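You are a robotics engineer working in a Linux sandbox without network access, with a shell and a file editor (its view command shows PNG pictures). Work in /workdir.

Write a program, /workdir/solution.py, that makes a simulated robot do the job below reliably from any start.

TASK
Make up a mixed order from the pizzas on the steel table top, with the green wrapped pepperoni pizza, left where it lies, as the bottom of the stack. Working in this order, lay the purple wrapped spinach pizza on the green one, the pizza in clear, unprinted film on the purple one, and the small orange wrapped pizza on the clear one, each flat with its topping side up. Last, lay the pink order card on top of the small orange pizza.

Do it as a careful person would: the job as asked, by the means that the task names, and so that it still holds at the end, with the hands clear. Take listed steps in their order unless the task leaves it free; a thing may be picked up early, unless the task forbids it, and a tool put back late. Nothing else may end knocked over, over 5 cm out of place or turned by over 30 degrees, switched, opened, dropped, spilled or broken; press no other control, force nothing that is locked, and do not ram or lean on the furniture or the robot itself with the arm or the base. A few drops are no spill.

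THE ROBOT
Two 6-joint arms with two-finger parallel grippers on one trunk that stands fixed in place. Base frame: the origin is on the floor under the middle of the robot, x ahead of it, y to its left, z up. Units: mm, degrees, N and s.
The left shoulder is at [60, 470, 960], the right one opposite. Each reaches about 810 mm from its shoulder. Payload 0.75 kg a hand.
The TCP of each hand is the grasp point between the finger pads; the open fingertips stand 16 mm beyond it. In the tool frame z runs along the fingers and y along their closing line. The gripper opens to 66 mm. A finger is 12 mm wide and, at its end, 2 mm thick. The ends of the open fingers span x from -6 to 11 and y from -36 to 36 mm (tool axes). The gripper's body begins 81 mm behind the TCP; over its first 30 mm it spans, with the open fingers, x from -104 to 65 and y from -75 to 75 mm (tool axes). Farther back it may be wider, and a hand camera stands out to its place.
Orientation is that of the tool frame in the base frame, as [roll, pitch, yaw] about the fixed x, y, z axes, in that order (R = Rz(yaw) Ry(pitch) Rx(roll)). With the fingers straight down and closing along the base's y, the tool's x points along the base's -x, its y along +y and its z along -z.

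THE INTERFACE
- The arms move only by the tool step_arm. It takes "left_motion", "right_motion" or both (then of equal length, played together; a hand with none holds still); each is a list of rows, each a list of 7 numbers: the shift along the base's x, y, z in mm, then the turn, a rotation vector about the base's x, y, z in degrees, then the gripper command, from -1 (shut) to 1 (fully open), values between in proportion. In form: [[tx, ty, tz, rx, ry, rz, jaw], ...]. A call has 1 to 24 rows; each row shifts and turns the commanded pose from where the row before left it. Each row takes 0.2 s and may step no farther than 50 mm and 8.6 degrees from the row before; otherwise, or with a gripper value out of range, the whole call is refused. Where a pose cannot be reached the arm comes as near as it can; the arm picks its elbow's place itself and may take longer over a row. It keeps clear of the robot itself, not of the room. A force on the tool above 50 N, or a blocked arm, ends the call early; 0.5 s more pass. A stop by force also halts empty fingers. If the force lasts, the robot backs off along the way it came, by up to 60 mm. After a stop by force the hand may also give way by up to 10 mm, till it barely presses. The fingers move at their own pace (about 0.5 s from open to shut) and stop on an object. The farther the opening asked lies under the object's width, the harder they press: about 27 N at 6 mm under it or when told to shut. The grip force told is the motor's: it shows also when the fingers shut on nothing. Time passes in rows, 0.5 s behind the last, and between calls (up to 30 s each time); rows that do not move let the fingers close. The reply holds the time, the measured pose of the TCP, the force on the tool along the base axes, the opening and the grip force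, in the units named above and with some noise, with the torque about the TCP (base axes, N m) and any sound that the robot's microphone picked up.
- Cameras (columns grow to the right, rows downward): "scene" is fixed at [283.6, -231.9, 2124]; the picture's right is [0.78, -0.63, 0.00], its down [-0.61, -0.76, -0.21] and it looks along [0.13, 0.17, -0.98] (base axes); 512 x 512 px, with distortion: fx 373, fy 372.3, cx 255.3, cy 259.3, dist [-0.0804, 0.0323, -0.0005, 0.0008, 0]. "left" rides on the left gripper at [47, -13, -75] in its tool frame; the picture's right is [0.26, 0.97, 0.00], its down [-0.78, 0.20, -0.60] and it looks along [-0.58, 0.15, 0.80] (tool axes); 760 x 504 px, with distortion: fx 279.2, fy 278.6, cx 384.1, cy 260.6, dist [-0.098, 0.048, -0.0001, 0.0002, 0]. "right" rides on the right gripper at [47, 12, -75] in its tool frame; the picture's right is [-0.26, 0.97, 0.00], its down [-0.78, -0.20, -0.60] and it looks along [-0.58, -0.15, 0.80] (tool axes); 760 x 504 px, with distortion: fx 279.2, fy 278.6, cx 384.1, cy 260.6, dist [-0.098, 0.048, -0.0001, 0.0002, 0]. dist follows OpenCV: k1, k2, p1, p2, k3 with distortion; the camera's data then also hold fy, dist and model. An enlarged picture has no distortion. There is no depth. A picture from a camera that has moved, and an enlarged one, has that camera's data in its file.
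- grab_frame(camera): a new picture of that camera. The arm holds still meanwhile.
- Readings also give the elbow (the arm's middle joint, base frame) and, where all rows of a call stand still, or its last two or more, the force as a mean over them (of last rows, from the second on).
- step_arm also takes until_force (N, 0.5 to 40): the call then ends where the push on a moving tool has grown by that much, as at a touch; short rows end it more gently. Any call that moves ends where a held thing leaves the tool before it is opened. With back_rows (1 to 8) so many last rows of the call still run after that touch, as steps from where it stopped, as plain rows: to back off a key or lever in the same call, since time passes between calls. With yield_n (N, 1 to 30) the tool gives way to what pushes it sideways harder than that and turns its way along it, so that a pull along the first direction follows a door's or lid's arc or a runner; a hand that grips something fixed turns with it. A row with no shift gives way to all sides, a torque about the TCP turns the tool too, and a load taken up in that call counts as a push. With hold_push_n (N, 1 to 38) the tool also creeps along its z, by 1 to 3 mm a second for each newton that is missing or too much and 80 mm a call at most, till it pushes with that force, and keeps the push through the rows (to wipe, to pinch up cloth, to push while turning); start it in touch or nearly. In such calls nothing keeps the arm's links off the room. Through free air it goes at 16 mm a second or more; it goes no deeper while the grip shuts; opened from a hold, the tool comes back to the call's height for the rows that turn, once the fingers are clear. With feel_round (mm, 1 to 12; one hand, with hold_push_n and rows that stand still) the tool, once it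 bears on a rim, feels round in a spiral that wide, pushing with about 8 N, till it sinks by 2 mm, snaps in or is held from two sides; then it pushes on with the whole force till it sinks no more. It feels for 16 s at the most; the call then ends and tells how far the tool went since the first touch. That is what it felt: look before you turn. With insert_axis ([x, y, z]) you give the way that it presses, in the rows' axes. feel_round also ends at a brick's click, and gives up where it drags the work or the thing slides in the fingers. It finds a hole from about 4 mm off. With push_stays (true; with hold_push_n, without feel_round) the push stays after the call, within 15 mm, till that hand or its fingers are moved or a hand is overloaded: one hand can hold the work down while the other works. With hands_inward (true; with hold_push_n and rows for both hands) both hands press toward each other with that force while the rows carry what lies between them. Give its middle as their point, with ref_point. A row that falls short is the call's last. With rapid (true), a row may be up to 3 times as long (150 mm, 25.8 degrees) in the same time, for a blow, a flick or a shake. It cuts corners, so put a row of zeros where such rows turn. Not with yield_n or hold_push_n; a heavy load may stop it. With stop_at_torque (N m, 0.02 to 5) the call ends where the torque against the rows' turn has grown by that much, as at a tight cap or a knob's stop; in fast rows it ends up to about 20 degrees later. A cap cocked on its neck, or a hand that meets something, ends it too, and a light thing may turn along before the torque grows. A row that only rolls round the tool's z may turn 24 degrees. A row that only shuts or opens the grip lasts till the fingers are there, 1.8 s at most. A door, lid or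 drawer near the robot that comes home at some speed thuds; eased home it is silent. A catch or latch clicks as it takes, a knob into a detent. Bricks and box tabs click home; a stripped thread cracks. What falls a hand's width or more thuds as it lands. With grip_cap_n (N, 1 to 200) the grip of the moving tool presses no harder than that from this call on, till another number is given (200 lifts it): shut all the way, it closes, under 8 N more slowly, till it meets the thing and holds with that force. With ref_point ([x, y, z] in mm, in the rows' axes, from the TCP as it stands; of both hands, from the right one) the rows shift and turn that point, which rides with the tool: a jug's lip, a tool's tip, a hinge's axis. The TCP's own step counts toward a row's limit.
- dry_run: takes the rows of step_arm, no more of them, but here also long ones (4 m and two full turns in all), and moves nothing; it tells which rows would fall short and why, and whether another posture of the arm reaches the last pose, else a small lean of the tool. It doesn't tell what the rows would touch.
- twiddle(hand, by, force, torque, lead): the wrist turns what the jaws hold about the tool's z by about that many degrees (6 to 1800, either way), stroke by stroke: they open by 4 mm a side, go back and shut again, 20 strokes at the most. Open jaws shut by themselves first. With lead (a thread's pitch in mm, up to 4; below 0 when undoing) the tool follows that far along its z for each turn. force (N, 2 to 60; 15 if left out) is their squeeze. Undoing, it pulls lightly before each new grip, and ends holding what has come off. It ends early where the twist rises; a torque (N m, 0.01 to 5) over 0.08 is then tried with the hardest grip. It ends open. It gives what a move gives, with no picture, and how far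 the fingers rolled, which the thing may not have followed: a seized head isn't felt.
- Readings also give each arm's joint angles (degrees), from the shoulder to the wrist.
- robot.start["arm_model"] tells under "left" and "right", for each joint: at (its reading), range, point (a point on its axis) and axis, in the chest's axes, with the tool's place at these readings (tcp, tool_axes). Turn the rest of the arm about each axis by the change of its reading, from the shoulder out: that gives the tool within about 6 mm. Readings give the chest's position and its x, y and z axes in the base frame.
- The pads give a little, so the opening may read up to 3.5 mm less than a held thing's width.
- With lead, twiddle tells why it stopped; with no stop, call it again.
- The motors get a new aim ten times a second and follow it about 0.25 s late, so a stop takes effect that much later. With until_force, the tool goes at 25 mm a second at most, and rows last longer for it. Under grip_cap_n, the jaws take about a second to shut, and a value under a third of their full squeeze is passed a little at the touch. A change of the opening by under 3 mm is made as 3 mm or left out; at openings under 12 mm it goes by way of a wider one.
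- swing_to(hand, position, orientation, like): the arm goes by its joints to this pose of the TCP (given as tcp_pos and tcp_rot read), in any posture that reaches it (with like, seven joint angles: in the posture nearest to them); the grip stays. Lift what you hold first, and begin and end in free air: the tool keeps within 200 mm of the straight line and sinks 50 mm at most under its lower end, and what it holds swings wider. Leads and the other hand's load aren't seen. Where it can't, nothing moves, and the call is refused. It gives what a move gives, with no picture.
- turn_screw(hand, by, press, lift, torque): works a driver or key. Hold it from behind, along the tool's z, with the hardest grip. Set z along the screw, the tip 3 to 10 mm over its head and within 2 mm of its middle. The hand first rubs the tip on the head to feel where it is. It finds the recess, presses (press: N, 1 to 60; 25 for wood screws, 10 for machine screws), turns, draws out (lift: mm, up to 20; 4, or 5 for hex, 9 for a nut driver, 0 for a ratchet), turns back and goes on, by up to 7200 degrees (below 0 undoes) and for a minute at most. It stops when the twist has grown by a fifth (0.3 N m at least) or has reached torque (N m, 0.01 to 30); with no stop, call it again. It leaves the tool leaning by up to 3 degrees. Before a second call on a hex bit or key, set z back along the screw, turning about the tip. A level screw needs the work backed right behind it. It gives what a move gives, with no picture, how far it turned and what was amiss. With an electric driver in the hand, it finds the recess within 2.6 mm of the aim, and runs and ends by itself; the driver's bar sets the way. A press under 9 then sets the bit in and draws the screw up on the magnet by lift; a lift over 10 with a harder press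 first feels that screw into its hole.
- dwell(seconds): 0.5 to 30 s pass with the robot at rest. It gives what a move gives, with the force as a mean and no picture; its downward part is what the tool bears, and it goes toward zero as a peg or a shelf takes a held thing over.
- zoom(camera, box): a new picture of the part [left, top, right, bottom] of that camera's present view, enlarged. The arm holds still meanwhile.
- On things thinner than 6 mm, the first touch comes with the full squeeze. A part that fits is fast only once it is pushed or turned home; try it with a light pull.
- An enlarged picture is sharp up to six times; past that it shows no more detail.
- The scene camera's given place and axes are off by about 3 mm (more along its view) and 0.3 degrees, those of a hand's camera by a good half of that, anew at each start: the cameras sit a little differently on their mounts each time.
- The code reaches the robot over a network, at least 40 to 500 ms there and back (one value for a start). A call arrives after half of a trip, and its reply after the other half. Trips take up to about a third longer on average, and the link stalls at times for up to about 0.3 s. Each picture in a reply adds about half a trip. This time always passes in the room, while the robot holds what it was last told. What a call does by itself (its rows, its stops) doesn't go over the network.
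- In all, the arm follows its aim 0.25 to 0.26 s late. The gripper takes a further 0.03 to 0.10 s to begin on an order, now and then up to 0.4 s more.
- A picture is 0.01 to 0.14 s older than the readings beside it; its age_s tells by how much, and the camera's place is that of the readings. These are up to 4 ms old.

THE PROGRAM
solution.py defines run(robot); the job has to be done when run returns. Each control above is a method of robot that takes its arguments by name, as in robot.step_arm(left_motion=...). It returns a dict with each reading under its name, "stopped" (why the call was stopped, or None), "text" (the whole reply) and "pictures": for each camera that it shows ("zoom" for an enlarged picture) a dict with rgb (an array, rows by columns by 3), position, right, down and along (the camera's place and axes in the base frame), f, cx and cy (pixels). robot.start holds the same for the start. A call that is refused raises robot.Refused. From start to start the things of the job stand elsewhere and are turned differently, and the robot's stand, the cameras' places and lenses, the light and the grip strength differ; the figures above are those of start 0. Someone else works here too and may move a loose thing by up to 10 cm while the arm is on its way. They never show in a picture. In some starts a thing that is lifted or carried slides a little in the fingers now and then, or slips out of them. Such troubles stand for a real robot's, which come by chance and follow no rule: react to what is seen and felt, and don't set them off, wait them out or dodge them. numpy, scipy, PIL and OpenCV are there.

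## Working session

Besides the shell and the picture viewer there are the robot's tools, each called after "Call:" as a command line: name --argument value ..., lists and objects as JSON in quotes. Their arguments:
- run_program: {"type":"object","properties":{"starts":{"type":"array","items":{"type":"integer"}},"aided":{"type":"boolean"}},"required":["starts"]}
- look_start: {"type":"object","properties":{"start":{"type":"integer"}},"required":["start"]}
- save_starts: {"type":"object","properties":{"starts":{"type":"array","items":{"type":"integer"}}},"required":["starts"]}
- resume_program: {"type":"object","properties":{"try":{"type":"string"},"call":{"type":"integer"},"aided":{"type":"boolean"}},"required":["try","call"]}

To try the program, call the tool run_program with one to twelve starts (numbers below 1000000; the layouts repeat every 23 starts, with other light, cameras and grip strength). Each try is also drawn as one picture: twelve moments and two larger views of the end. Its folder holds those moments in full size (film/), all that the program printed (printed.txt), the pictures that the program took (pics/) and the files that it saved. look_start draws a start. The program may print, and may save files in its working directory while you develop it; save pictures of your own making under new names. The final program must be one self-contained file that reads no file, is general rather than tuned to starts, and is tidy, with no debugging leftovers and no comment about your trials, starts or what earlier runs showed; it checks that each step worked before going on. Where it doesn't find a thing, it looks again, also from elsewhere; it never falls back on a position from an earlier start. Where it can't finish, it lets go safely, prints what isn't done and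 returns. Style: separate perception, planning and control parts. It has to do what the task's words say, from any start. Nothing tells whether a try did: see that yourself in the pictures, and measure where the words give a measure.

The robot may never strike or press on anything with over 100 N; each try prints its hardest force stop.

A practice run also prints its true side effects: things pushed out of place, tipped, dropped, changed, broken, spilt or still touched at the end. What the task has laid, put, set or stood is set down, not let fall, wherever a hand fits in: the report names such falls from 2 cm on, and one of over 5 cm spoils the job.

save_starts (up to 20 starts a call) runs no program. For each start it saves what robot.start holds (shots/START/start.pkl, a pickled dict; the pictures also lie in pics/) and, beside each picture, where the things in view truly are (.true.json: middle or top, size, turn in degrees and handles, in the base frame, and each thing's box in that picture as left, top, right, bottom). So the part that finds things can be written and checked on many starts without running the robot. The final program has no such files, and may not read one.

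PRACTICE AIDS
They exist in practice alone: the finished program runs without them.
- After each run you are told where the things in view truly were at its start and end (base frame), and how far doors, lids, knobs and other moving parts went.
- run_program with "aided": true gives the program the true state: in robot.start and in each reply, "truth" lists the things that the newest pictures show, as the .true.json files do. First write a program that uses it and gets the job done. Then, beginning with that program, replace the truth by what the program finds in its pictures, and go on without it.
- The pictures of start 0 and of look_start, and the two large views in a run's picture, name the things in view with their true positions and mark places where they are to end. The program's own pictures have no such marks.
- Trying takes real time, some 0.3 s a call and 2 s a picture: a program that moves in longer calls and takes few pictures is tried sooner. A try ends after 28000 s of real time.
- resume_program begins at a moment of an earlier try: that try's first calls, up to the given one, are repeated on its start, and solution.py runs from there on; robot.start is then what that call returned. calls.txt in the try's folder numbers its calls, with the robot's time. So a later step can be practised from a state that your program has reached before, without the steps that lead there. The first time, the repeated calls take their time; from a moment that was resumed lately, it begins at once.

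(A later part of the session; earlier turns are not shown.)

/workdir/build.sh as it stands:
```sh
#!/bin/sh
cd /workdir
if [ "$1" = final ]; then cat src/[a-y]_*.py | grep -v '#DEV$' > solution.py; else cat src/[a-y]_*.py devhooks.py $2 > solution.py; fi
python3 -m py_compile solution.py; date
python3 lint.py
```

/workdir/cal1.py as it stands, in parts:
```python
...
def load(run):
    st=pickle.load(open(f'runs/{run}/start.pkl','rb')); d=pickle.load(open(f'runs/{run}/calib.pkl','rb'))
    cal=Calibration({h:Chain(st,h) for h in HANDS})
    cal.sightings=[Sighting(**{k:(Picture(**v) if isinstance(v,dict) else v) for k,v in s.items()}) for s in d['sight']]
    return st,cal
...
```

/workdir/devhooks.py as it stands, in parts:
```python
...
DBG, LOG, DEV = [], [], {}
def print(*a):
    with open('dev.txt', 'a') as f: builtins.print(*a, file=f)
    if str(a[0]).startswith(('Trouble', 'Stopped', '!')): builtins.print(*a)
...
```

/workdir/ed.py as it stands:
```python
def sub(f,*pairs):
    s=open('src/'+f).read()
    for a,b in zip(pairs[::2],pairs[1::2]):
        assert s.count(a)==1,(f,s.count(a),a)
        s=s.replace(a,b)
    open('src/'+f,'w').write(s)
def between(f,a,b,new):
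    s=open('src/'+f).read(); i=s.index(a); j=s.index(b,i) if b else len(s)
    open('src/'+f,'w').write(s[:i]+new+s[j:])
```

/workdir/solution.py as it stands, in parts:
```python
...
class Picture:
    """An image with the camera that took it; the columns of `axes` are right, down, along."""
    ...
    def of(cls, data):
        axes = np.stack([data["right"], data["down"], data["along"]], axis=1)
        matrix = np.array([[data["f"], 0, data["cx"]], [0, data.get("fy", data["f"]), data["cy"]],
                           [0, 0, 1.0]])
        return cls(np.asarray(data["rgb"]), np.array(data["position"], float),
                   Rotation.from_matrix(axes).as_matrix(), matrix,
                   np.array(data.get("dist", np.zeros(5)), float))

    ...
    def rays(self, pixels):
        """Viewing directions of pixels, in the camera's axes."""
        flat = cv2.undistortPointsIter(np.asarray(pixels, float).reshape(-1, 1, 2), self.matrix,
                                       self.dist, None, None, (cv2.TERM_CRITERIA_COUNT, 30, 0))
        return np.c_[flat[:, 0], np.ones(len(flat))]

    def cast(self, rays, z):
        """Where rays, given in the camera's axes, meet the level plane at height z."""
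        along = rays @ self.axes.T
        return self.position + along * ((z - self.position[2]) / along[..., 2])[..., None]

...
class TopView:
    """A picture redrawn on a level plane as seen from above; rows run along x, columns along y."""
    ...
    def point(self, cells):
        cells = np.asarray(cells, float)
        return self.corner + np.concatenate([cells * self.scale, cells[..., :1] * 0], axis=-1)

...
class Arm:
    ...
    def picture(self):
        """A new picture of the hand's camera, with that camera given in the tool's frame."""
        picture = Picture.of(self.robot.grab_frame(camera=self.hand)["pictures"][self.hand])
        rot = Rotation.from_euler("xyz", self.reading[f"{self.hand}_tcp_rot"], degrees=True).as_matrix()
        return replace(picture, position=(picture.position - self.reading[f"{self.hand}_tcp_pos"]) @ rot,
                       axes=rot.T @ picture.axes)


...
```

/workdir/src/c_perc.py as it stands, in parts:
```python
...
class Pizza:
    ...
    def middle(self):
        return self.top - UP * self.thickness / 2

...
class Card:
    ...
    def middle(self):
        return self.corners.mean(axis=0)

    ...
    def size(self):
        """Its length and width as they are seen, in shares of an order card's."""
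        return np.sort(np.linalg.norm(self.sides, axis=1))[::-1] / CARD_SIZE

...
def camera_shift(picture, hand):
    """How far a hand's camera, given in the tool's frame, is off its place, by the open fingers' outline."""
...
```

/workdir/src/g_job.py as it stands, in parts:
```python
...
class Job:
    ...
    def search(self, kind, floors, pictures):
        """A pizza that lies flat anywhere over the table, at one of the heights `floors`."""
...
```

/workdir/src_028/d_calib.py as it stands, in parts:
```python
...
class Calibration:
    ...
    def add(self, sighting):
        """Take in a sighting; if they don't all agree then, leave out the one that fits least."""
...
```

```bash
cd /workdir && grep -h -B3 "^dragged" runs/032_start35/dev.txt | cut -c1-200 | head -20; grep -h -B2 "^dragged" runs/032_start47/dev.txt | cut -c1-200 | head -12; echo; for s in 32 48 13 21 76; do echo == $s; grep -h -B1 "^dragged" runs/032_start$s/dev.txt | grep -v "^--" | cut -c1-130 | paste - - | sed 's/  */ /g' | cut -c1-190| head -9; done
```

```text
  167 l T [583. 175. 945.] err [-0.9 -2.3  0.6] q [29 42 46  3 77 -3] w 13.6 
  169 l F [583. 175. 920.] err [0.2 1.7 2.8] q [28 41 52  2 72 -3] w 13.6 
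  173 l F [539. 175. 920.] err [7.3 1.2 4. ] q [31 31 71  2 59  0] w 13.0 
dragged [-43.6  -0.3   0. ] [19.9, -8.1, 14.2] [546.3 175.8 923.7] [('wrapp', [657.0, 174.0, 909.0], -83.0, 0)]
--
  191 l T [580. 175. 945.] err [-1.6 -2.3 -1. ] q [29 41 49  3 75 -3] w 13.6 
  192 l F [580. 175. 920.] err [2.  0.7 3.7] q [29 41 52  2 71 -3] w 13.6 
  196 l F [539. 175. 920.] err [7.3 1.2 3.4] q [31 31 70  1 60  0] w 13.3 
dragged [-40.8  -0.3   0. ] [19.6, -8.7, 11.8] [546.3 176.3 923.1] [('wrapp', [655.0, 174.0, 909.0], -83.0, 0)]
--
  213 l T [578. 175. 945.] err [-0.7 -1.9  1.8] q [29 40 49  3 76 -3] w 13.6 
  215 l F [578. 175. 920.] err [1.1 0.4 2.5] q [29 40 54  3 70 -3] w 13.6 
  219 l F [539. 175. 920.] err [7.3 1.1 3.4] q [31 31 70  1 60  0] w 13.3 
dragged [-39.1  -0.3   0. ] [19.2, -8.4, 12.5] [546.3 176.3 923.1] [('wrapp', [653.0, 174.0, 909.0], -83.0, 0)]
--
  236 l T [576. 176. 945.] err [-2.  -2.3 -0.6] q [29 40 50  3 75 -3] w 13.6 
  238 l F [576. 176. 920.] err [ 0.6 -0.4  3. ] q [29 40 54  2 70 -2] w 13.6 
  242 l F [539. 175. 920.] err [5.9 0.9 3. ] q [31 31 71  2 60  0] w 13.3 
dragged [-37.2  -0.3   0. ] [19.3, -8.3, 12.1] [544.9 176.3 922.7] [('wrapp', [652.0, 174.0, 909.0], -83.0, 0)]
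--
  140 l F [567. 149. 917.] err [1.5 0.1 3.5] q [34 42 52 -4 69 -3] w 14.6 
  144 l F [528. 157. 917.] err [ 4.4 -0.8  2.6] q [35 31 71 -5 58 -1] w 14.6 
dragged [-39.7   8.5   0. ] [15.9, -10.3, 12.0] [532.1 156.5 919.4] [('wrapp', [679.0, 158.0, 904.0], -178.0, 0)]
--
  160 l F [564. 149. 917.] err [1.  0.7 3.9] q [34 41 54 -4 69 -3] w 14.6 
  164 l F [528. 158. 917.] err [ 6.8 -0.3  4.4] q [35 31 72 -5 58 -1] w 14.6 
dragged [-36.5   8.6   0. ] [19.0, -11.7, 14.3] [534.5 157.7 921.3] [('wrapp', [677.0, 159.0, 904.0], -178.0, 0)]
--
  180 l F [562. 150. 917.] err [ 0.8 -1.4  3. ] q [34 40 55 -4 68 -3] w 14.6 
  183 l F [528. 159. 917.] err [ 6.  -0.4  4.6] q [35 31 71 -5 58 -1] w 14.6 
dragged [-33.9   8.7   0. ] [19.5, -10.7, 12.6] [533.7 158.2 921.5] [('wrapp', [674.0, 160.0, 904.0], -179.0, 0)]
--

== 32
 142 l F [623. 226. 923.] err [ 5.6 -1.7 5.5] q [24 33 72 -2 42 0] w 13.8 	dragged [-35.2 8.6 -0. ] [19.5, -5.8, 9.7] [628.8 223.8 928.9] [('wrapp', [733.0, 209.0, 912.0], 174.0, 0)]
 163 l F [623. 227. 923.] err [ 6.2 -1.6 5.4] q [24 33 71 -2 42 0] w 13.8 	dragged [-29.4 8. -0. ] [20.2, -6.9, 9.9] [629.5 225. 928.9] [('wrapp', [730.0, 210.0, 912.0], 174.0, 0)]
 183 l F [623. 222. 923.] err [ 5.8 -0.1 4.4] q [24 33 71 -2 43 0] w 13.8 	dragged [-26.5 2.7 -0. ] [20.0, -6.8, 10.3] [628.7 222. 927.9] [('wrapp', [727.0, 211.0, 912.0], 174.0, 0)]
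 203 l F [623. 222. 923.] err [ 3.7 -0.2 4.3] q [24 33 71 -2 44 0] w 13.8 	dragged [-22.9 2.3 -0. ] [19.3, -7.1, 7.1] [626.6 221.9 927.8] [('wrapp', [723.0, 211.0, 912.0], 173.0, 0)]
 222 l F [623. 222. 923.] err [ 5. -0.2 4.8] q [24 33 70 -2 44 0] w 13.8 	dragged [-19.2 2. -0. ] [20.1, -7.3, 7.6] [627.8 221.9 928.3] [('wrapp', [721.0, 211.0, 912.0], 173.0, 0)]
 242 l F [623. 222. 923.] err [ 2.8 -0.3 4.7] q [24 33 70 -2 45 0] w 13.8 	dragged [-16.9 1.7 -0. ] [19.5, -6.5, 5.7] [625.7 222. 928.2] [('wrapp', [717.0, 212.0, 912.0], 173.0, 0)]
 334 l F [654. 532. 919.] err [ 7.7 -0.1 5.9] q [-6 29 78 0 38 -3] w 13.8 	dragged [-58.3 5.9 -0. ] [20.7, -0.2, 11.7] [662. 531.5 924.6] [('clear', [777.0, 518.0, 909.0], 166.0, 0)]
 355 l F [654. 530. 919.] err [ 8. -0.5 5.6] q [-5 30 78 0 38 -2] w 14.1 	dragged [-47.7 4.9 -0. ] [20.7, 0.4, 11.8] [662.2 529.2 924.3] [('clear', [765.0, 515.0, 909.0], 163.0, 0)]
 374 l F [624. 530. 917.] err [ 0.2 -0.4 -11.1] q [-6 34 69 -1 61 -2] w 13.8 	dragged [-33.8 3.4 -0. ] [14.9, 1.8, 3.3] [624.2 529.8 906.2] [('clear', [762.0, 515.0, 909.0], 164.0, 0)]
== 48
 144 l F [563. 173. 917.] err [10.4 -1. 3.5] q [32 27 84 -7 34 7] w 13.9 	dragged [-66.8 10.3 -0. ] [19.6, -8.9, 13.7] [573.7 171.6 920.4] [('wrapp', [671.0, 165.0, 905.0], 174.0, 0)]
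 163 l F [548. 176. 916.] err [10.9 0.2 2.5] q [32 33 68 -4 59 3] w 13.9 	dragged [-29.5 7.4 -0. ] [21.2, -9.7, 14.0] [559.4 175.9 918. ] [('wrapp', [652.0, 163.0, 905.0], 170.0, 0)]
 250 l F [588. 479. 911.] err [ 8.8 -1.7 1.8] q [ 0 25 83 -3 53 1] w 13.9 	dragged [-39.3 3.1 -0. ] [19.8, -1.3, 12.0] [596.5 476.9 912.7] [('clear', [694.0, 475.0, 903.0], 78.0, 0)]
 269 l F [588. 479. 911.] err [10.3 -0.5 2.8] q [ 0 25 83 -3 52 1] w 13.9 	dragged [-32.5 2.6 -0. ] [21.0, -1.2, 14.1] [598. 478.2 913.7] [('clear', [673.0, 476.0, 903.0], 78.0, 0)]
 372 r F [ 520. -368. 916.] err [10. -5.5 2.5] q [12 14 98 1 47 8] w 14.1 	dragged [-83.2 56.8 -0. ] [18.9, -0.8, 16.8] [ 530.1 -373.8 918. ] [('small', [590.0, -380.0, 905.0], 159.0, 0)]
== 13
 157 l F [568. 117. 916.] err [ 7.4 -0.3 5.5] q [36 34 72 -6 40 6] w 13.7 	dragged [-48.1 3.1 0. ] [16.9, -9.0, 13.9] [575.1 117.1 921.2] [('wrapp', [659.0, 121.0, 903.0], -177.0, 0)]
 265 l F [555. 437. 910.] err [9.3 0. 4.7] q [ 5 19 92 -4 49 3] w 13.7 	dragged [-60.4 -2.4 0. ] [17.5, -0.6, 15.3] [564. 436.6 914.3] [('clear', [644.0, 436.0, 901.0], -179.0, 0)]
 378 r F [ 590. -436. 914.] err [ 8.3 -0.8 3.3] q [ 5 24 83 -3 51 5] w 14.0 	dragged [-63.7 7.4 0. ] [18.8, -0.7, 15.1] [ 598.2 -436.9 917.5] [('small', [663.0, -435.0, 903.0], -170.0, 0)]
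 460 r F [ 589. -626. 896.] err [4.9 0.5 2.4] q [-16 30 77 -2 53 2] w 14.0 	dragged [-14.6 -0.6 0. ] [19.6, -4.4, 8.5] [ 593.6 -625.8 898.8] [('order', [598.0, -624.0, 894.0], -89.0, 0)]
== 21
 150 l F [501. 218. 920.] err [10.8 -2.1 4.9] q [31 20 89 -4 49 4] w 13.6 	dragged [-74. 10.4 -0. ] [18.3, -9.1, 18.1] [511.8 215.8 924.5] [('wrapp', [622.0, 208.0, 907.0], -11.0, 0)]
 170 l F [501. 219. 920.] err [ 6.7 -3.3 4.6] q [31 20 88 -3 50 1] w 13.9 	dragged [-22.5 10.1 -0. ] [17.6, -8.5, 12.2] [507.7 215.2 924.2] [('wrapp', [614.0, 209.0, 907.0], -13.0, 0)]
 354 r F [ 498. -385. 920.] err [9.4 1.1 5.8] q [ 10 10 103 0 48 2] w 14.5 	dragged [-52.4 5.3 -0. ] [17.7, 1.9, 16.9] [ 507.2 -384.4 925.3] [('small', [579.0, -416.0, 909.0], 172.0, 1)]
 438 r F [ 488. -563. 900.] err [ 4.7 -1.2 3.2] q [-13 11 106 2 46 -1] w 14.1 	dragged [-16.7 0.1 -0. ] [17.0, -3.0, 9.3] [ 493.1 -564.4 902.9] [('order', [494.0, -565.0, 897.0], -98.0, 0), 
 498 r F [ 489. -326. 900.] err [3.2 2. 4.6] q [ 18 13 103 1 48 0] w 14.3 	dragged [-21. -4.9 0. ] [16.5, 4.5, 6.0] [ 492.6 -323.6 904.3] [('order', [495.0, -322.0, 897.0], -95.0, 0)]
== 76
 192 l F [594. 232. 914.] err [11.3 0.3 5.7] q [23 27 83 -1 34 6] w 14.0 	dragged [-82.3 6.9 -0. ] [22.3, -5.7, 15.9] [604.9 232.2 920.1] [('wrapp', [734.0, 227.0, 902.0], 179.0, 0)]
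 310 l F [600. 524. 908.] err [9.6 0.1 5.1] q [-7 29 77 3 56 -1] w 14.0 	dragged [-49.2 1.1 -0. ] [24.5, 1.7, 13.6] [609.9 524.6 912.8] [('clear', [737.0, 520.0, 899.0], 176.0, 0)]
 439 r F [ 580. -383. 913.] err [7.4 6. 4.7] q [ 9 24 83 2 51 -1] w 13.7 	dragged [-63.8 -23.6 0. ] [19.3, 5.9, 16.4] [ 587. -376.9 917.7] [('small', [693.0, -420.0, 905.0], 166.0, 1)]
 601 r F [ 600. -336. 893.] err [ 6.6 -0.7 4.5] q [13 32 74 1 54 0] w 13.7 	dragged [-57.6 1.3 -0. ] [20.4, 3.1, 9.6] [ 606.9 -336.5 897.4] [('order', [615.0, -313.0, 892.0], -105.0, 180)]
```

```bash
cd /workdir && for s in 19 37; do echo == $s; grep -A60 "moved o" runs/032_start$s/dev.txt | grep -v "^  " | cut -c1-230 | head -16;  grep "seen card" runs/032_start$s/dev.txt | head -3; done; echo == 13; grep -A40 "dropped None" runs/032_start13/dev.txt | grep -v "^  " | cut -c1-400 | head; ls runs/032_start13/pics | tail -30 | grep png | tr '\n' ' '; cat mm.py
```

```text
== 19
! moved o 49
seen orange pizza [ 649.4 -465.   917.9] R 129.3 (1.0,) ('err', [6.4, 3.0, -3.1], 129.5, 'tilt', 0)
== pizza orange pizza off 314 overhang -1
dragged [-36.2  14.7   0. ] [18.0, -2.6, 14.5] [ 545.7 -456.3  936.4] [('small', [615.0, -475.0, 921.0], 178.0, 1)]
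seen clear-wrapped pizza [ 621.5 -152.6  959.5] R 146.1 (0.92,) ('err', [4.5, 3.4, -1.5], 146.5, 'tilt', 0)
seen orange pizza [ 623.4 -471.1  917.9] R 129.2 (1.0,) ('err', [6.4, 2.9, -3.1], 129.5, 'tilt', 0)
== pizza orange pizza off 318 overhang 25
seen orange pizza [ 623.3 -471.   917.9] R 129.2 (1.0,) ('err', [6.3, 3.0, -3.1], 129.5, 'tilt', 0)
gripped depth 18 width 21.8 of 22.0 force 33.0 [ 511.1 -470.5  926.3] [('small', [617.0, -474.0, 923.0], 178.0, 1), ('order', [491.0, -618.0, 908.0], -100.0, 5)]
seen clear-wrapped pizza [ 621.5 -152.6  959.5] R 146.1 (0.92,) ('err', [4.5, 3.4, -1.5], 146.5, 'tilt', 0)
seen orange pizza [ 580.3 -471.1  917.9] R 129.3 (1.0,) ('err', [6.3, 2.9, -3.1], 129.5, 'tilt', 1)
== pizza orange pizza off 321 overhang 68
seen orange pizza [ 580.2 -471.2  917.9] R 129.3 (1.0,) ('err', [6.2, 2.8, -3.1], 129.5, 'tilt', 1)
gripped depth 58 width 21.8 of 22.0 force 32.7 [ 508.4 -474.1  927.2] [('small', [574.0, -474.0, 924.0], 179.0, 2), ('order', [491.0, -618.0, 908.0], -100.0, 5)]
! heard thud 381.9
seen orange pizza [ 581.6 -466.2  937.5] R 130.2 (0.94,) ('err', [6.6, 2.8, -3.5], 129.5, 'tilt', 2)
seen card [ 550.3 -630.6  906.9]  (array([1., 1.]), 0.82) ('err', [8.3, -0.6, -4.1], 63.5, 'tilt', 1)
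seen card [ 343.7 -449.   906.9]  (array([0.6, 0.6]), 0.96) ('err', [-176.3, 242.0, 896.9], 63.5, 'tilt', 180)
seen card [ 344.6 -447.7  908.9]  (array([0.6, 0.7]), 0.9) ('err', [-175.4, 243.3, 898.9], 63.5, 'tilt', 180)
== 37
! moved o 84
seen orange pizza [ 656.  -419.5  913.3] R 115.9 (1.0,) ('err', [1.0, -5.5, -2.7], 115.5, 'tilt', 1)
== pizza orange pizza off 279 overhang -34
dragged [-69.    6.3  -0. ] [19.4, 0.1, 16.8] [ 536.  -408.7  928.4] [('small', [584.0, -454.0, 917.0], 156.0, 1)]
seen clear-wrapped pizza [ 606.5 -145.3  950.5] R 130.6 (0.86,) ('err', [0.5, -4.3, -1.5], 130.5, 'tilt', 0)
seen orange pizza [ 578.9 -460.3  913.4] R 115.9 (1.0,) ('err', [0.9, -5.3, -2.6], 115.5, 'tilt', 1)
== pizza orange pizza off 316 overhang 39
seen orange pizza [ 578.9 -460.3  913.4] R 115.9 (1.0,) ('err', [0.9, -5.3, -2.6], 115.5, 'tilt', 1)
gripped depth 32 width 19.3 of 19.7 force 20.4 [ 495.  -450.7  921.7] [('small', [579.0, -455.0, 920.0], 153.0, 2), ('order', [466.0, -581.0, 904.0], -116.0, 6)]
seen clear-wrapped pizza [ 606.4 -145.3  950.5] R 130.5 (0.86,) ('err', [0.4, -4.3, -1.5], 130.5, 'tilt', 0)
seen orange pizza [ 555.7 -463.   913.4] R 116.0 (1.0,) ('err', [0.7, -6.0, -2.6], 115.5, 'tilt', 1)
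== pizza orange pizza off 322 overhang 62
seen orange pizza [ 555.5 -463.2  913.4] R 115.9 (1.0,) ('err', [0.5, -6.2, -2.6], 115.5, 'tilt', 1)
gripped depth 52 width 19.3 of 19.7 force 19.7 [ 491.9 -457.3  918.2] [('small', [555.0, -458.0, 918.0], 153.0, 1), ('order', [463.0, -582.0, 906.0], -114.0, 2)]
! heard thud 407.5
seen orange pizza [ 555.7 -466.4  929.4] R 115.4 (0.96,) ('err', [-0.3, -6.4, -5.6], 115.5, 'tilt', 3)
seen card [ 516.9 -598.8  903.5]  (array([1., 1.]), 0.9) ('err', [-0.1, -7.8, -3.5], 63.5, 'tilt', 1)
seen card [ 682.5 -323.6  903.5]  (array([0.9, 1.2]), 0.71) None
seen card [ 678.9 -326.2  905.5]  (array([0.9, 1.1]), 0.71) None
== 13
! dropped None high 0.59
Trouble: sabotage
trouble [ 528.  -335.3 1082.2] [('wrapp', [646.0, -166.0, 923.0], 158.0, 0), ('wrapp', [646.0, -167.0, 903.0], -178.0, 0), ('clear', [646.0, -165.0, 940.0], 164.0, 0), ('small', [645.0, -162.0, 958.0], -150.0, 0), ('order', [631.0, -380.0, 894.0], -116.0, 180)]
: [1.4, -0.1, -7.3]
right_mean force: [1.41, -0.82, -7.93]
right_torque: [-0.06, -0.06, 0.22]
right_width: 0.0
right_grip_force: 25.0
right_joint angles: [34.8, -2.1, 0.0, 108.1, 110.7, -49.8, -0.7]
right_elbow: [100.1, -441.9, 1262.0]
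458_zoom.png 460_zoom.png 461_scene.png 462_zoom.png 463_zoom.png 464_zoom.png 465_zoom.png 466_zoom.png 468_right.png 471_right.png 474_left.png 477_right.png 481_left.png 485_scene.png 487_zoom.png import sys
from PIL import Image
run,size,*fs=sys.argv[1:]; size=int(size); n=min(len(fs),1600//size)
ims=[Image.open(f'runs/{run}/pics/{f}.png') for f in fs]; ims=[i.resize((size,size*i.height//i.width)) for i in ims]; H=max(i.height for i in ims)
W=Image.new('RGB',(n*size,H*((len(fs)+n-1)//n)))
for i,im in enumerate(ims): W.paste(im,((i%n)*size,(i//n)*H))
W.save('pics/v.png')
```

```bash
cd /workdir && python3 mm.py 032_start13 780 461_scene 463_zoom
```

```text
(no output)
```

View /workdir/pics/v.png

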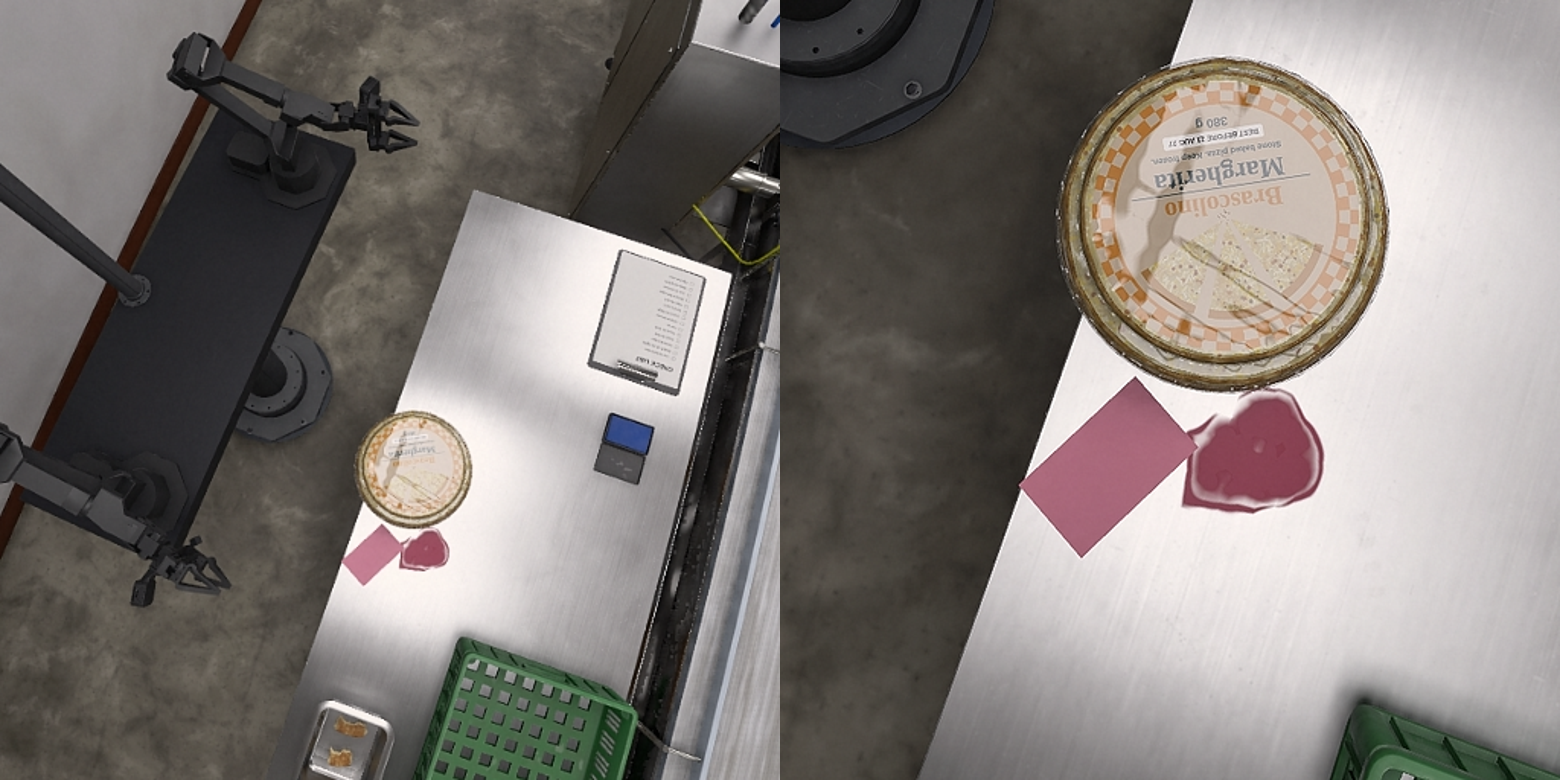

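```bash
cd /workdir && python3 - <<'E'
import glob,re
n=0;S=set()
for f in sorted(glob.glob('runs/*/dev.txt')):
    t=open(f).read()
    if '! moved' in t or '! dropped' in t or '\nX ' in t: continue
    n+=1; S.add(f.split('start')[1].split('/')[0])
    for name in ('green pizza','purple pizza','clear-wrapped pizza','orange pizza','card'):
        end=len(t)
        m=re.search('== (pizza )?'+name,t)
        if m:
            g=re.search('gripped|pinched|dragged',t[m.start():]); end=m.start()+g.start() if g else end
        P=[(float(a),float(b)) for a,b in re.findall(r'seen '+name+r' \[ *(-?[\d.]+) +(-?[\d.]+)',t[:end])]
        J=[(p,q) for p,q in zip(P,P[1:]) if abs(p[0]-q[0])+abs(p[1]-q[1])>28]
        if J: print(f,name,J[:2])
print(n,len(S))
E
ls; ls shots | wc -l
```

```text
runs/010_start14/dev.txt card [((528.3, -625.7), (497.7, -618.8))]
runs/026_start13/dev.txt card [((605.5, -624.1), (595.9, -662.3))]
runs/026_start15/dev.txt card [((580.8, -480.6), (570.2, -518.6)), ((570.3, -518.3), (575.0, -552.0))]
runs/026_start19/dev.txt card [((550.6, -632.7), (538.8, -683.5))]
runs/026_start23/dev.txt card [((496.1, -555.8), (483.3, -601.2))]
runs/026_start28/dev.txt card [((611.1, -505.2), (604.0, -552.6))]
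runs/026_start32/dev.txt card [((556.7, -516.3), (541.2, -553.0))]
runs/026_start48/dev.txt card [((512.5, -565.7), (496.5, -607.2)), ((496.5, -607.0), (496.1, -639.5))]
runs/026_start52/dev.txt card [((505.2, -571.4), (490.6, -613.1))]
runs/026_start54/dev.txt card [((574.0, -603.7), (564.8, -646.6)), ((564.3, -646.3), (565.4, -687.3))]
runs/026_start76/dev.txt card [((615.7, -538.3), (603.7, -580.4)), ((603.7, -580.4), (602.2, -631.4))]
runs/026_start77/dev.txt card [((571.9, -613.7), (562.7, -651.9))]
runs/026_start85/dev.txt card [((592.8, -496.2), (579.7, -532.6)), ((579.7, -532.7), (578.7, -565.6))]
76 34
__pycache__
base.py
build.sh
cal1.py
cal2.py
cal3.py
dev.py
devhooks.py
e1.py
e2.py
e3.py
e_edge.py
ed.py
exp1.py
fg.py
fg2.py
fg3.py
final_031.py
fr.py
fr2.py
fr3.py
fr4.py
ft.py
ft2.py
lint.py
loc1.py
m1.py
m2.py
m3.py
m4.py
match_dev.py
mm.py
mont.py
mont2.py
p1.py
p2.py
p3.py
p4.py
p5.py
pics
rl.py
runs
sab1.py
sab2.py
shots
show.py
sm.py
solution.py
src
src_028
start0
t1.py
t2.py
t3.py
util.py
xs.py
15
```

```bash
cd /workdir && cat util.py | head -40; python3 - <<'E'
from ed import *
between('c_perc.py','def find_card(','def camera_shift(','''def pink_patches(picture, view):
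    """Pink areas of a view, whole and also cut along their inner edges, each with whether it is bluish."""
    rgb = cv2.GaussianBlur(view.rgb, (0, 0), 1.0)
    rgb = rgb / np.median((picture.rgb + 1.0) / (picture.rgb.mean(axis=2, keepdims=True) + 1), axis=(0, 1))
    red, green, blue = np.moveaxis(rgb, -1, 0)
    pinkness = np.minimum(red - green, 2 * (blue - green) + 0.5 * (red - green)) * view.valid
    blueness = blue - green - 0.25 * (red - green)
    pink = (pinkness > 0.13 * red + 5) & (green > 0.42 * red)
    for mask in (pink, pink & (np.hypot(*np.gradient(green)) < 0.03 * green)):
        patches, _ = ndimage.label(ndimage.binary_opening(mask, iterations=2))
        for label in 1 + np.flatnonzero(np.bincount(patches.ravel())[1:] * view.scale ** 2 > 2000):
            patch = patches == label
            patch = ndimage.binary_dilation(patch, iterations=3) & (pinkness > np.median(pinkness[patch]) / 2)
            yield ndimage.binary_fill_holes(patch), np.median(blueness[patch]) > 0


def find_card(picture, near, reach):
    """The pink card within `reach` of `near`: a patch of its very size, or another with square corners."""
    view = TopView(picture, near, np.add(reach, 80), 1.0 if np.max(reach) < 250 else 2.5)
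    best, best_likeness = None, 0.3
    for patch, bluish in pink_patches(picture, view):
        box = cv2.minAreaRect(np.argwhere(patch).astype(np.float32))
        card, fill = Card(view.point(cv2.boxPoints(box))), patch.sum() / (box[1][0] * box[1][1] + 1)
        fit = np.minimum(card.size, 1 / card.size).prod()
        DBG.append(('card', card.size.round(2), round(fill,2), bluish, card.middle.round()))  #DEV
        likely = fill > 0.7 and fit > 0.85 or fill > 0.87 and (card.whole or bluish)
        if likely and card.size.max() < 1.2 and fit * fill > best_likeness + 0.05:
            best, best_likeness = card, fit * fill
    return best


''')
E
./build.sh; cp solution.py devsol.py; cp final_031.py solution.py
cat > cf.py <<'E'
import glob,json,sys,pickle,numpy as np
from PIL import Image
from multiprocessing import Pool
import devsol as N, final_031 as O
def one(f):
    d=json.load(open(f[:-4]+'.json')); d['rgb']=np.array(Image.open(f).convert('RGB'))
    p=N.Picture.of(d); mid=p.cast(p.rays([[p.rgb.shape[1]/2,p.rgb.shape[0]/2]]),903)[0]; c=p.cast(p.rays([[0,p.rgb.shape[0]/2]]),903)[0]
    half=np.linalg.norm(mid-c)
    near,reach=(mid,50) if half<160 else (np.array([700,0,903.]),(300,800))
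    if 160<=half<280: return None
    N.DBG.clear(); a=N.find_card(p,near,reach); b=O.find_card(O.Picture.of(d),near,reach)
    return f,round(half),a and a.corners,b and b.corners,list(N.DBG)
if __name__=='__main__':
    F=[f for f in sorted(glob.glob('runs/0[123]*/pics/*.png')) if ('zoom' in f or 'scene' in f) and f[5:8] in sys.argv[1:]]
    with Pool(6) as P: R=[r for r in P.map(one,F,8) if r]
    pickle.dump(R,open('cf.pkl','wb')); print(len(F),len(R))
E
nproc; time OMP_NUM_THREADS=1 timeout 550 python3 cf.py 014 015 018 019 029 030 031 032
```

```text
import cv2, json, numpy as np, pickle,sys,os
def proj(c,P):
    P=np.asarray(P,float); d=P-np.asarray(c['position'])
    z=d@np.asarray(c['along']); x=d@np.asarray(c['right'])/z; y=d@np.asarray(c['down'])/z
    if 'dist' in c and c['dist'] is not None:
        k1,k2,p1,p2,k3=c['dist']; r=x*x+y*y; g=1+k1*r+k2*r*r+k3*r**3
        x,y=x*g+2*p1*x*y+p2*(r+2*x*x), y*g+p1*(r+2*y*y)+2*p2*x*y
    return np.stack([c['cx']+c['f']*x,c['cy']+c.get('fy',c['f'])*y],-1)
def top(c,z,x0=350,x1=950,y0=-850,y1=850,res=1.25):
    X,Y=np.meshgrid(np.arange(x1,x0,-res),np.arange(y1,y0,-res),indexing='ij')
    uv=proj(c,np.stack([X,Y,X*0+z],-1)).astype(np.float32)
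    return cv2.remap(c['rgb'],uv[...,0],uv[...,1],cv2.INTER_CUBIC)
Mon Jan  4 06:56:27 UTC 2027
2
6389 1904
real	1m51.108s
user	3m14.648s
sys	0m23.839s
```

```bash
cd /workdir && cat > cf2.py <<'E'
import pickle,numpy as np,collections
R=pickle.load(open('cf.pkl','rb')); n=collections.Counter(); shown=collections.Counter()
for f,h,a,b,D in R:
    k='none' if a is None and b is None else 'new only' if b is None else 'old only' if a is None else 'same' if np.abs(a.mean(0)-b.mean(0)).max()<0.6 else 'diff'
    n[k]+=1
    if k not in('none','same'):
        shown[f[:18],k]+=1
        if shown[f[:18],k]<3: print(k,f[5:].replace('/pics',''),h,None if a is None else a.mean(0)[:2].round(),None if b is None else b.mean(0)[:2].round(),' '.join(f"({d[1][0]:.2f},{d[1][1]:.2f} f{d[2]} {'B' if d[3] else '-'} {d[4][0]:.0f},{d[4][1]:.0f})" for d in D)[:230])
print(n)
E
python3 cf2.py
```

```text
old only 014_start76/295_zoom.png 139 None [ 720. -528.] (0.94,0.86 f0.75 B 720,-528) (0.93,0.74 f0.84 B 716,-530)
old only 015_start51/000_scene.png 917 None [ 618. -517.] (0.87,1.05 f0.86 B 618,-517) (0.84,1.03 f0.72 B 617,-518)
old only 015_start51/006_scene.png 917 None [ 618. -517.] (0.86,1.05 f0.86 B 618,-517) (0.84,1.04 f0.72 B 617,-518)
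old only 015_start99/000_scene.png 1157 None [ 624. -532.] (0.87,1.02 f0.87 B 624,-532) (0.70,0.86 f0.79 - 778,-245) (0.85,0.99 f0.71 B 622,-534) (0.54,0.81 f0.82 - 774,-240)
old only 015_start99/005_scene.png 1157 None [ 624. -532.] (0.87,1.02 f0.87 B 624,-532) (0.72,0.86 f0.78 - 776,-245) (0.85,0.99 f0.72 B 622,-534)
old only 018_start99/000_scene.png 1157 None [ 624. -532.] (0.87,1.02 f0.87 B 624,-532) (0.70,0.86 f0.79 - 778,-245) (0.85,0.99 f0.71 B 622,-534) (0.54,0.81 f0.82 - 774,-240)
old only 018_start99/005_scene.png 1157 None [ 624. -532.] (0.87,1.02 f0.87 B 624,-532) (0.72,0.86 f0.78 - 776,-245) (0.85,0.99 f0.72 B 622,-534)
old only 019_start64/000_scene.png 1012 None [ 586. -524.] (0.89,1.09 f0.85 B 586,-524) (0.65,1.05 f0.81 B 721,-215) (0.86,1.05 f0.73 B 586,-526) (0.58,0.95 f0.85 B 717,-214)
old only 019_start64/006_scene.png 1012 None [ 586. -523.] (0.90,1.07 f0.85 B 586,-523) (0.65,1.05 f0.81 B 721,-215) (0.88,1.05 f0.71 B 586,-525) (0.58,0.98 f0.82 B 718,-215)
old only 030_start21/000_scene.png 1103 None [ 510. -567.] (0.88,1.05 f0.86 B 510,-567) (0.87,1.02 f0.71 B 509,-568)
old only 030_start21/010_scene.png 1103 None [ 511. -567.] (0.88,1.04 f0.86 B 511,-567) (0.87,1.02 f0.72 B 509,-568)
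new only 032_start13/389_scene.png 965 [ 642. -381.] None (1.88,1.55 f0.59 B 681,-355) (1.00,1.00 f0.95 B 642,-381) (0.70,0.93 f0.82 B 745,-332)
new only 032_start13/401_scene.png 965 [ 642. -381.] None (1.87,1.54 f0.59 B 681,-354) (1.00,1.00 f0.95 B 642,-381) (0.70,0.95 f0.81 B 746,-333)
old only 032_start19/371_zoom.png 132 None [ 338. -450.] (0.60,0.62 f0.94 B 338,-450) (0.59,0.60 f0.99 B 337,-450)
old only 032_start19/389_zoom.png 132 None [ 338. -450.] (0.59,0.62 f0.95 B 338,-450) (0.59,0.60 f0.99 B 337,-450)
old only 032_start21/000_scene.png 1103 None [ 510. -567.] (0.88,1.05 f0.86 B 510,-567) (0.87,1.02 f0.71 B 509,-568)
old only 032_start21/009_scene.png 1103 None [ 510. -567.] (0.88,1.05 f0.86 B 510,-567) (0.87,1.02 f0.72 B 509,-568)
old only 032_start37/365_scene.png 1102 None [ 671. -317.] (0.87,1.07 f0.77 B 671,-317) (0.68,0.93 f0.84 B 678,-322)
old only 032_start37/366_zoom.png 132 None [ 673. -319.] (0.94,1.11 f0.71 B 673,-319) (0.73,1.00 f0.74 B 679,-320)
old only 032_start39/412_zoom.png 136 None [ 374. -240.] (0.59,0.59 f1.0 B 374,-240) (0.59,0.59 f0.85 B 374,-240)
old only 032_start39/430_zoom.png 136 None [ 374. -240.] (0.59,0.60 f0.99 B 374,-240) (0.59,0.59 f0.85 B 374,-240)
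Counter({'same': 1377, 'none': 405, 'old only': 109, 'new only': 13})
```

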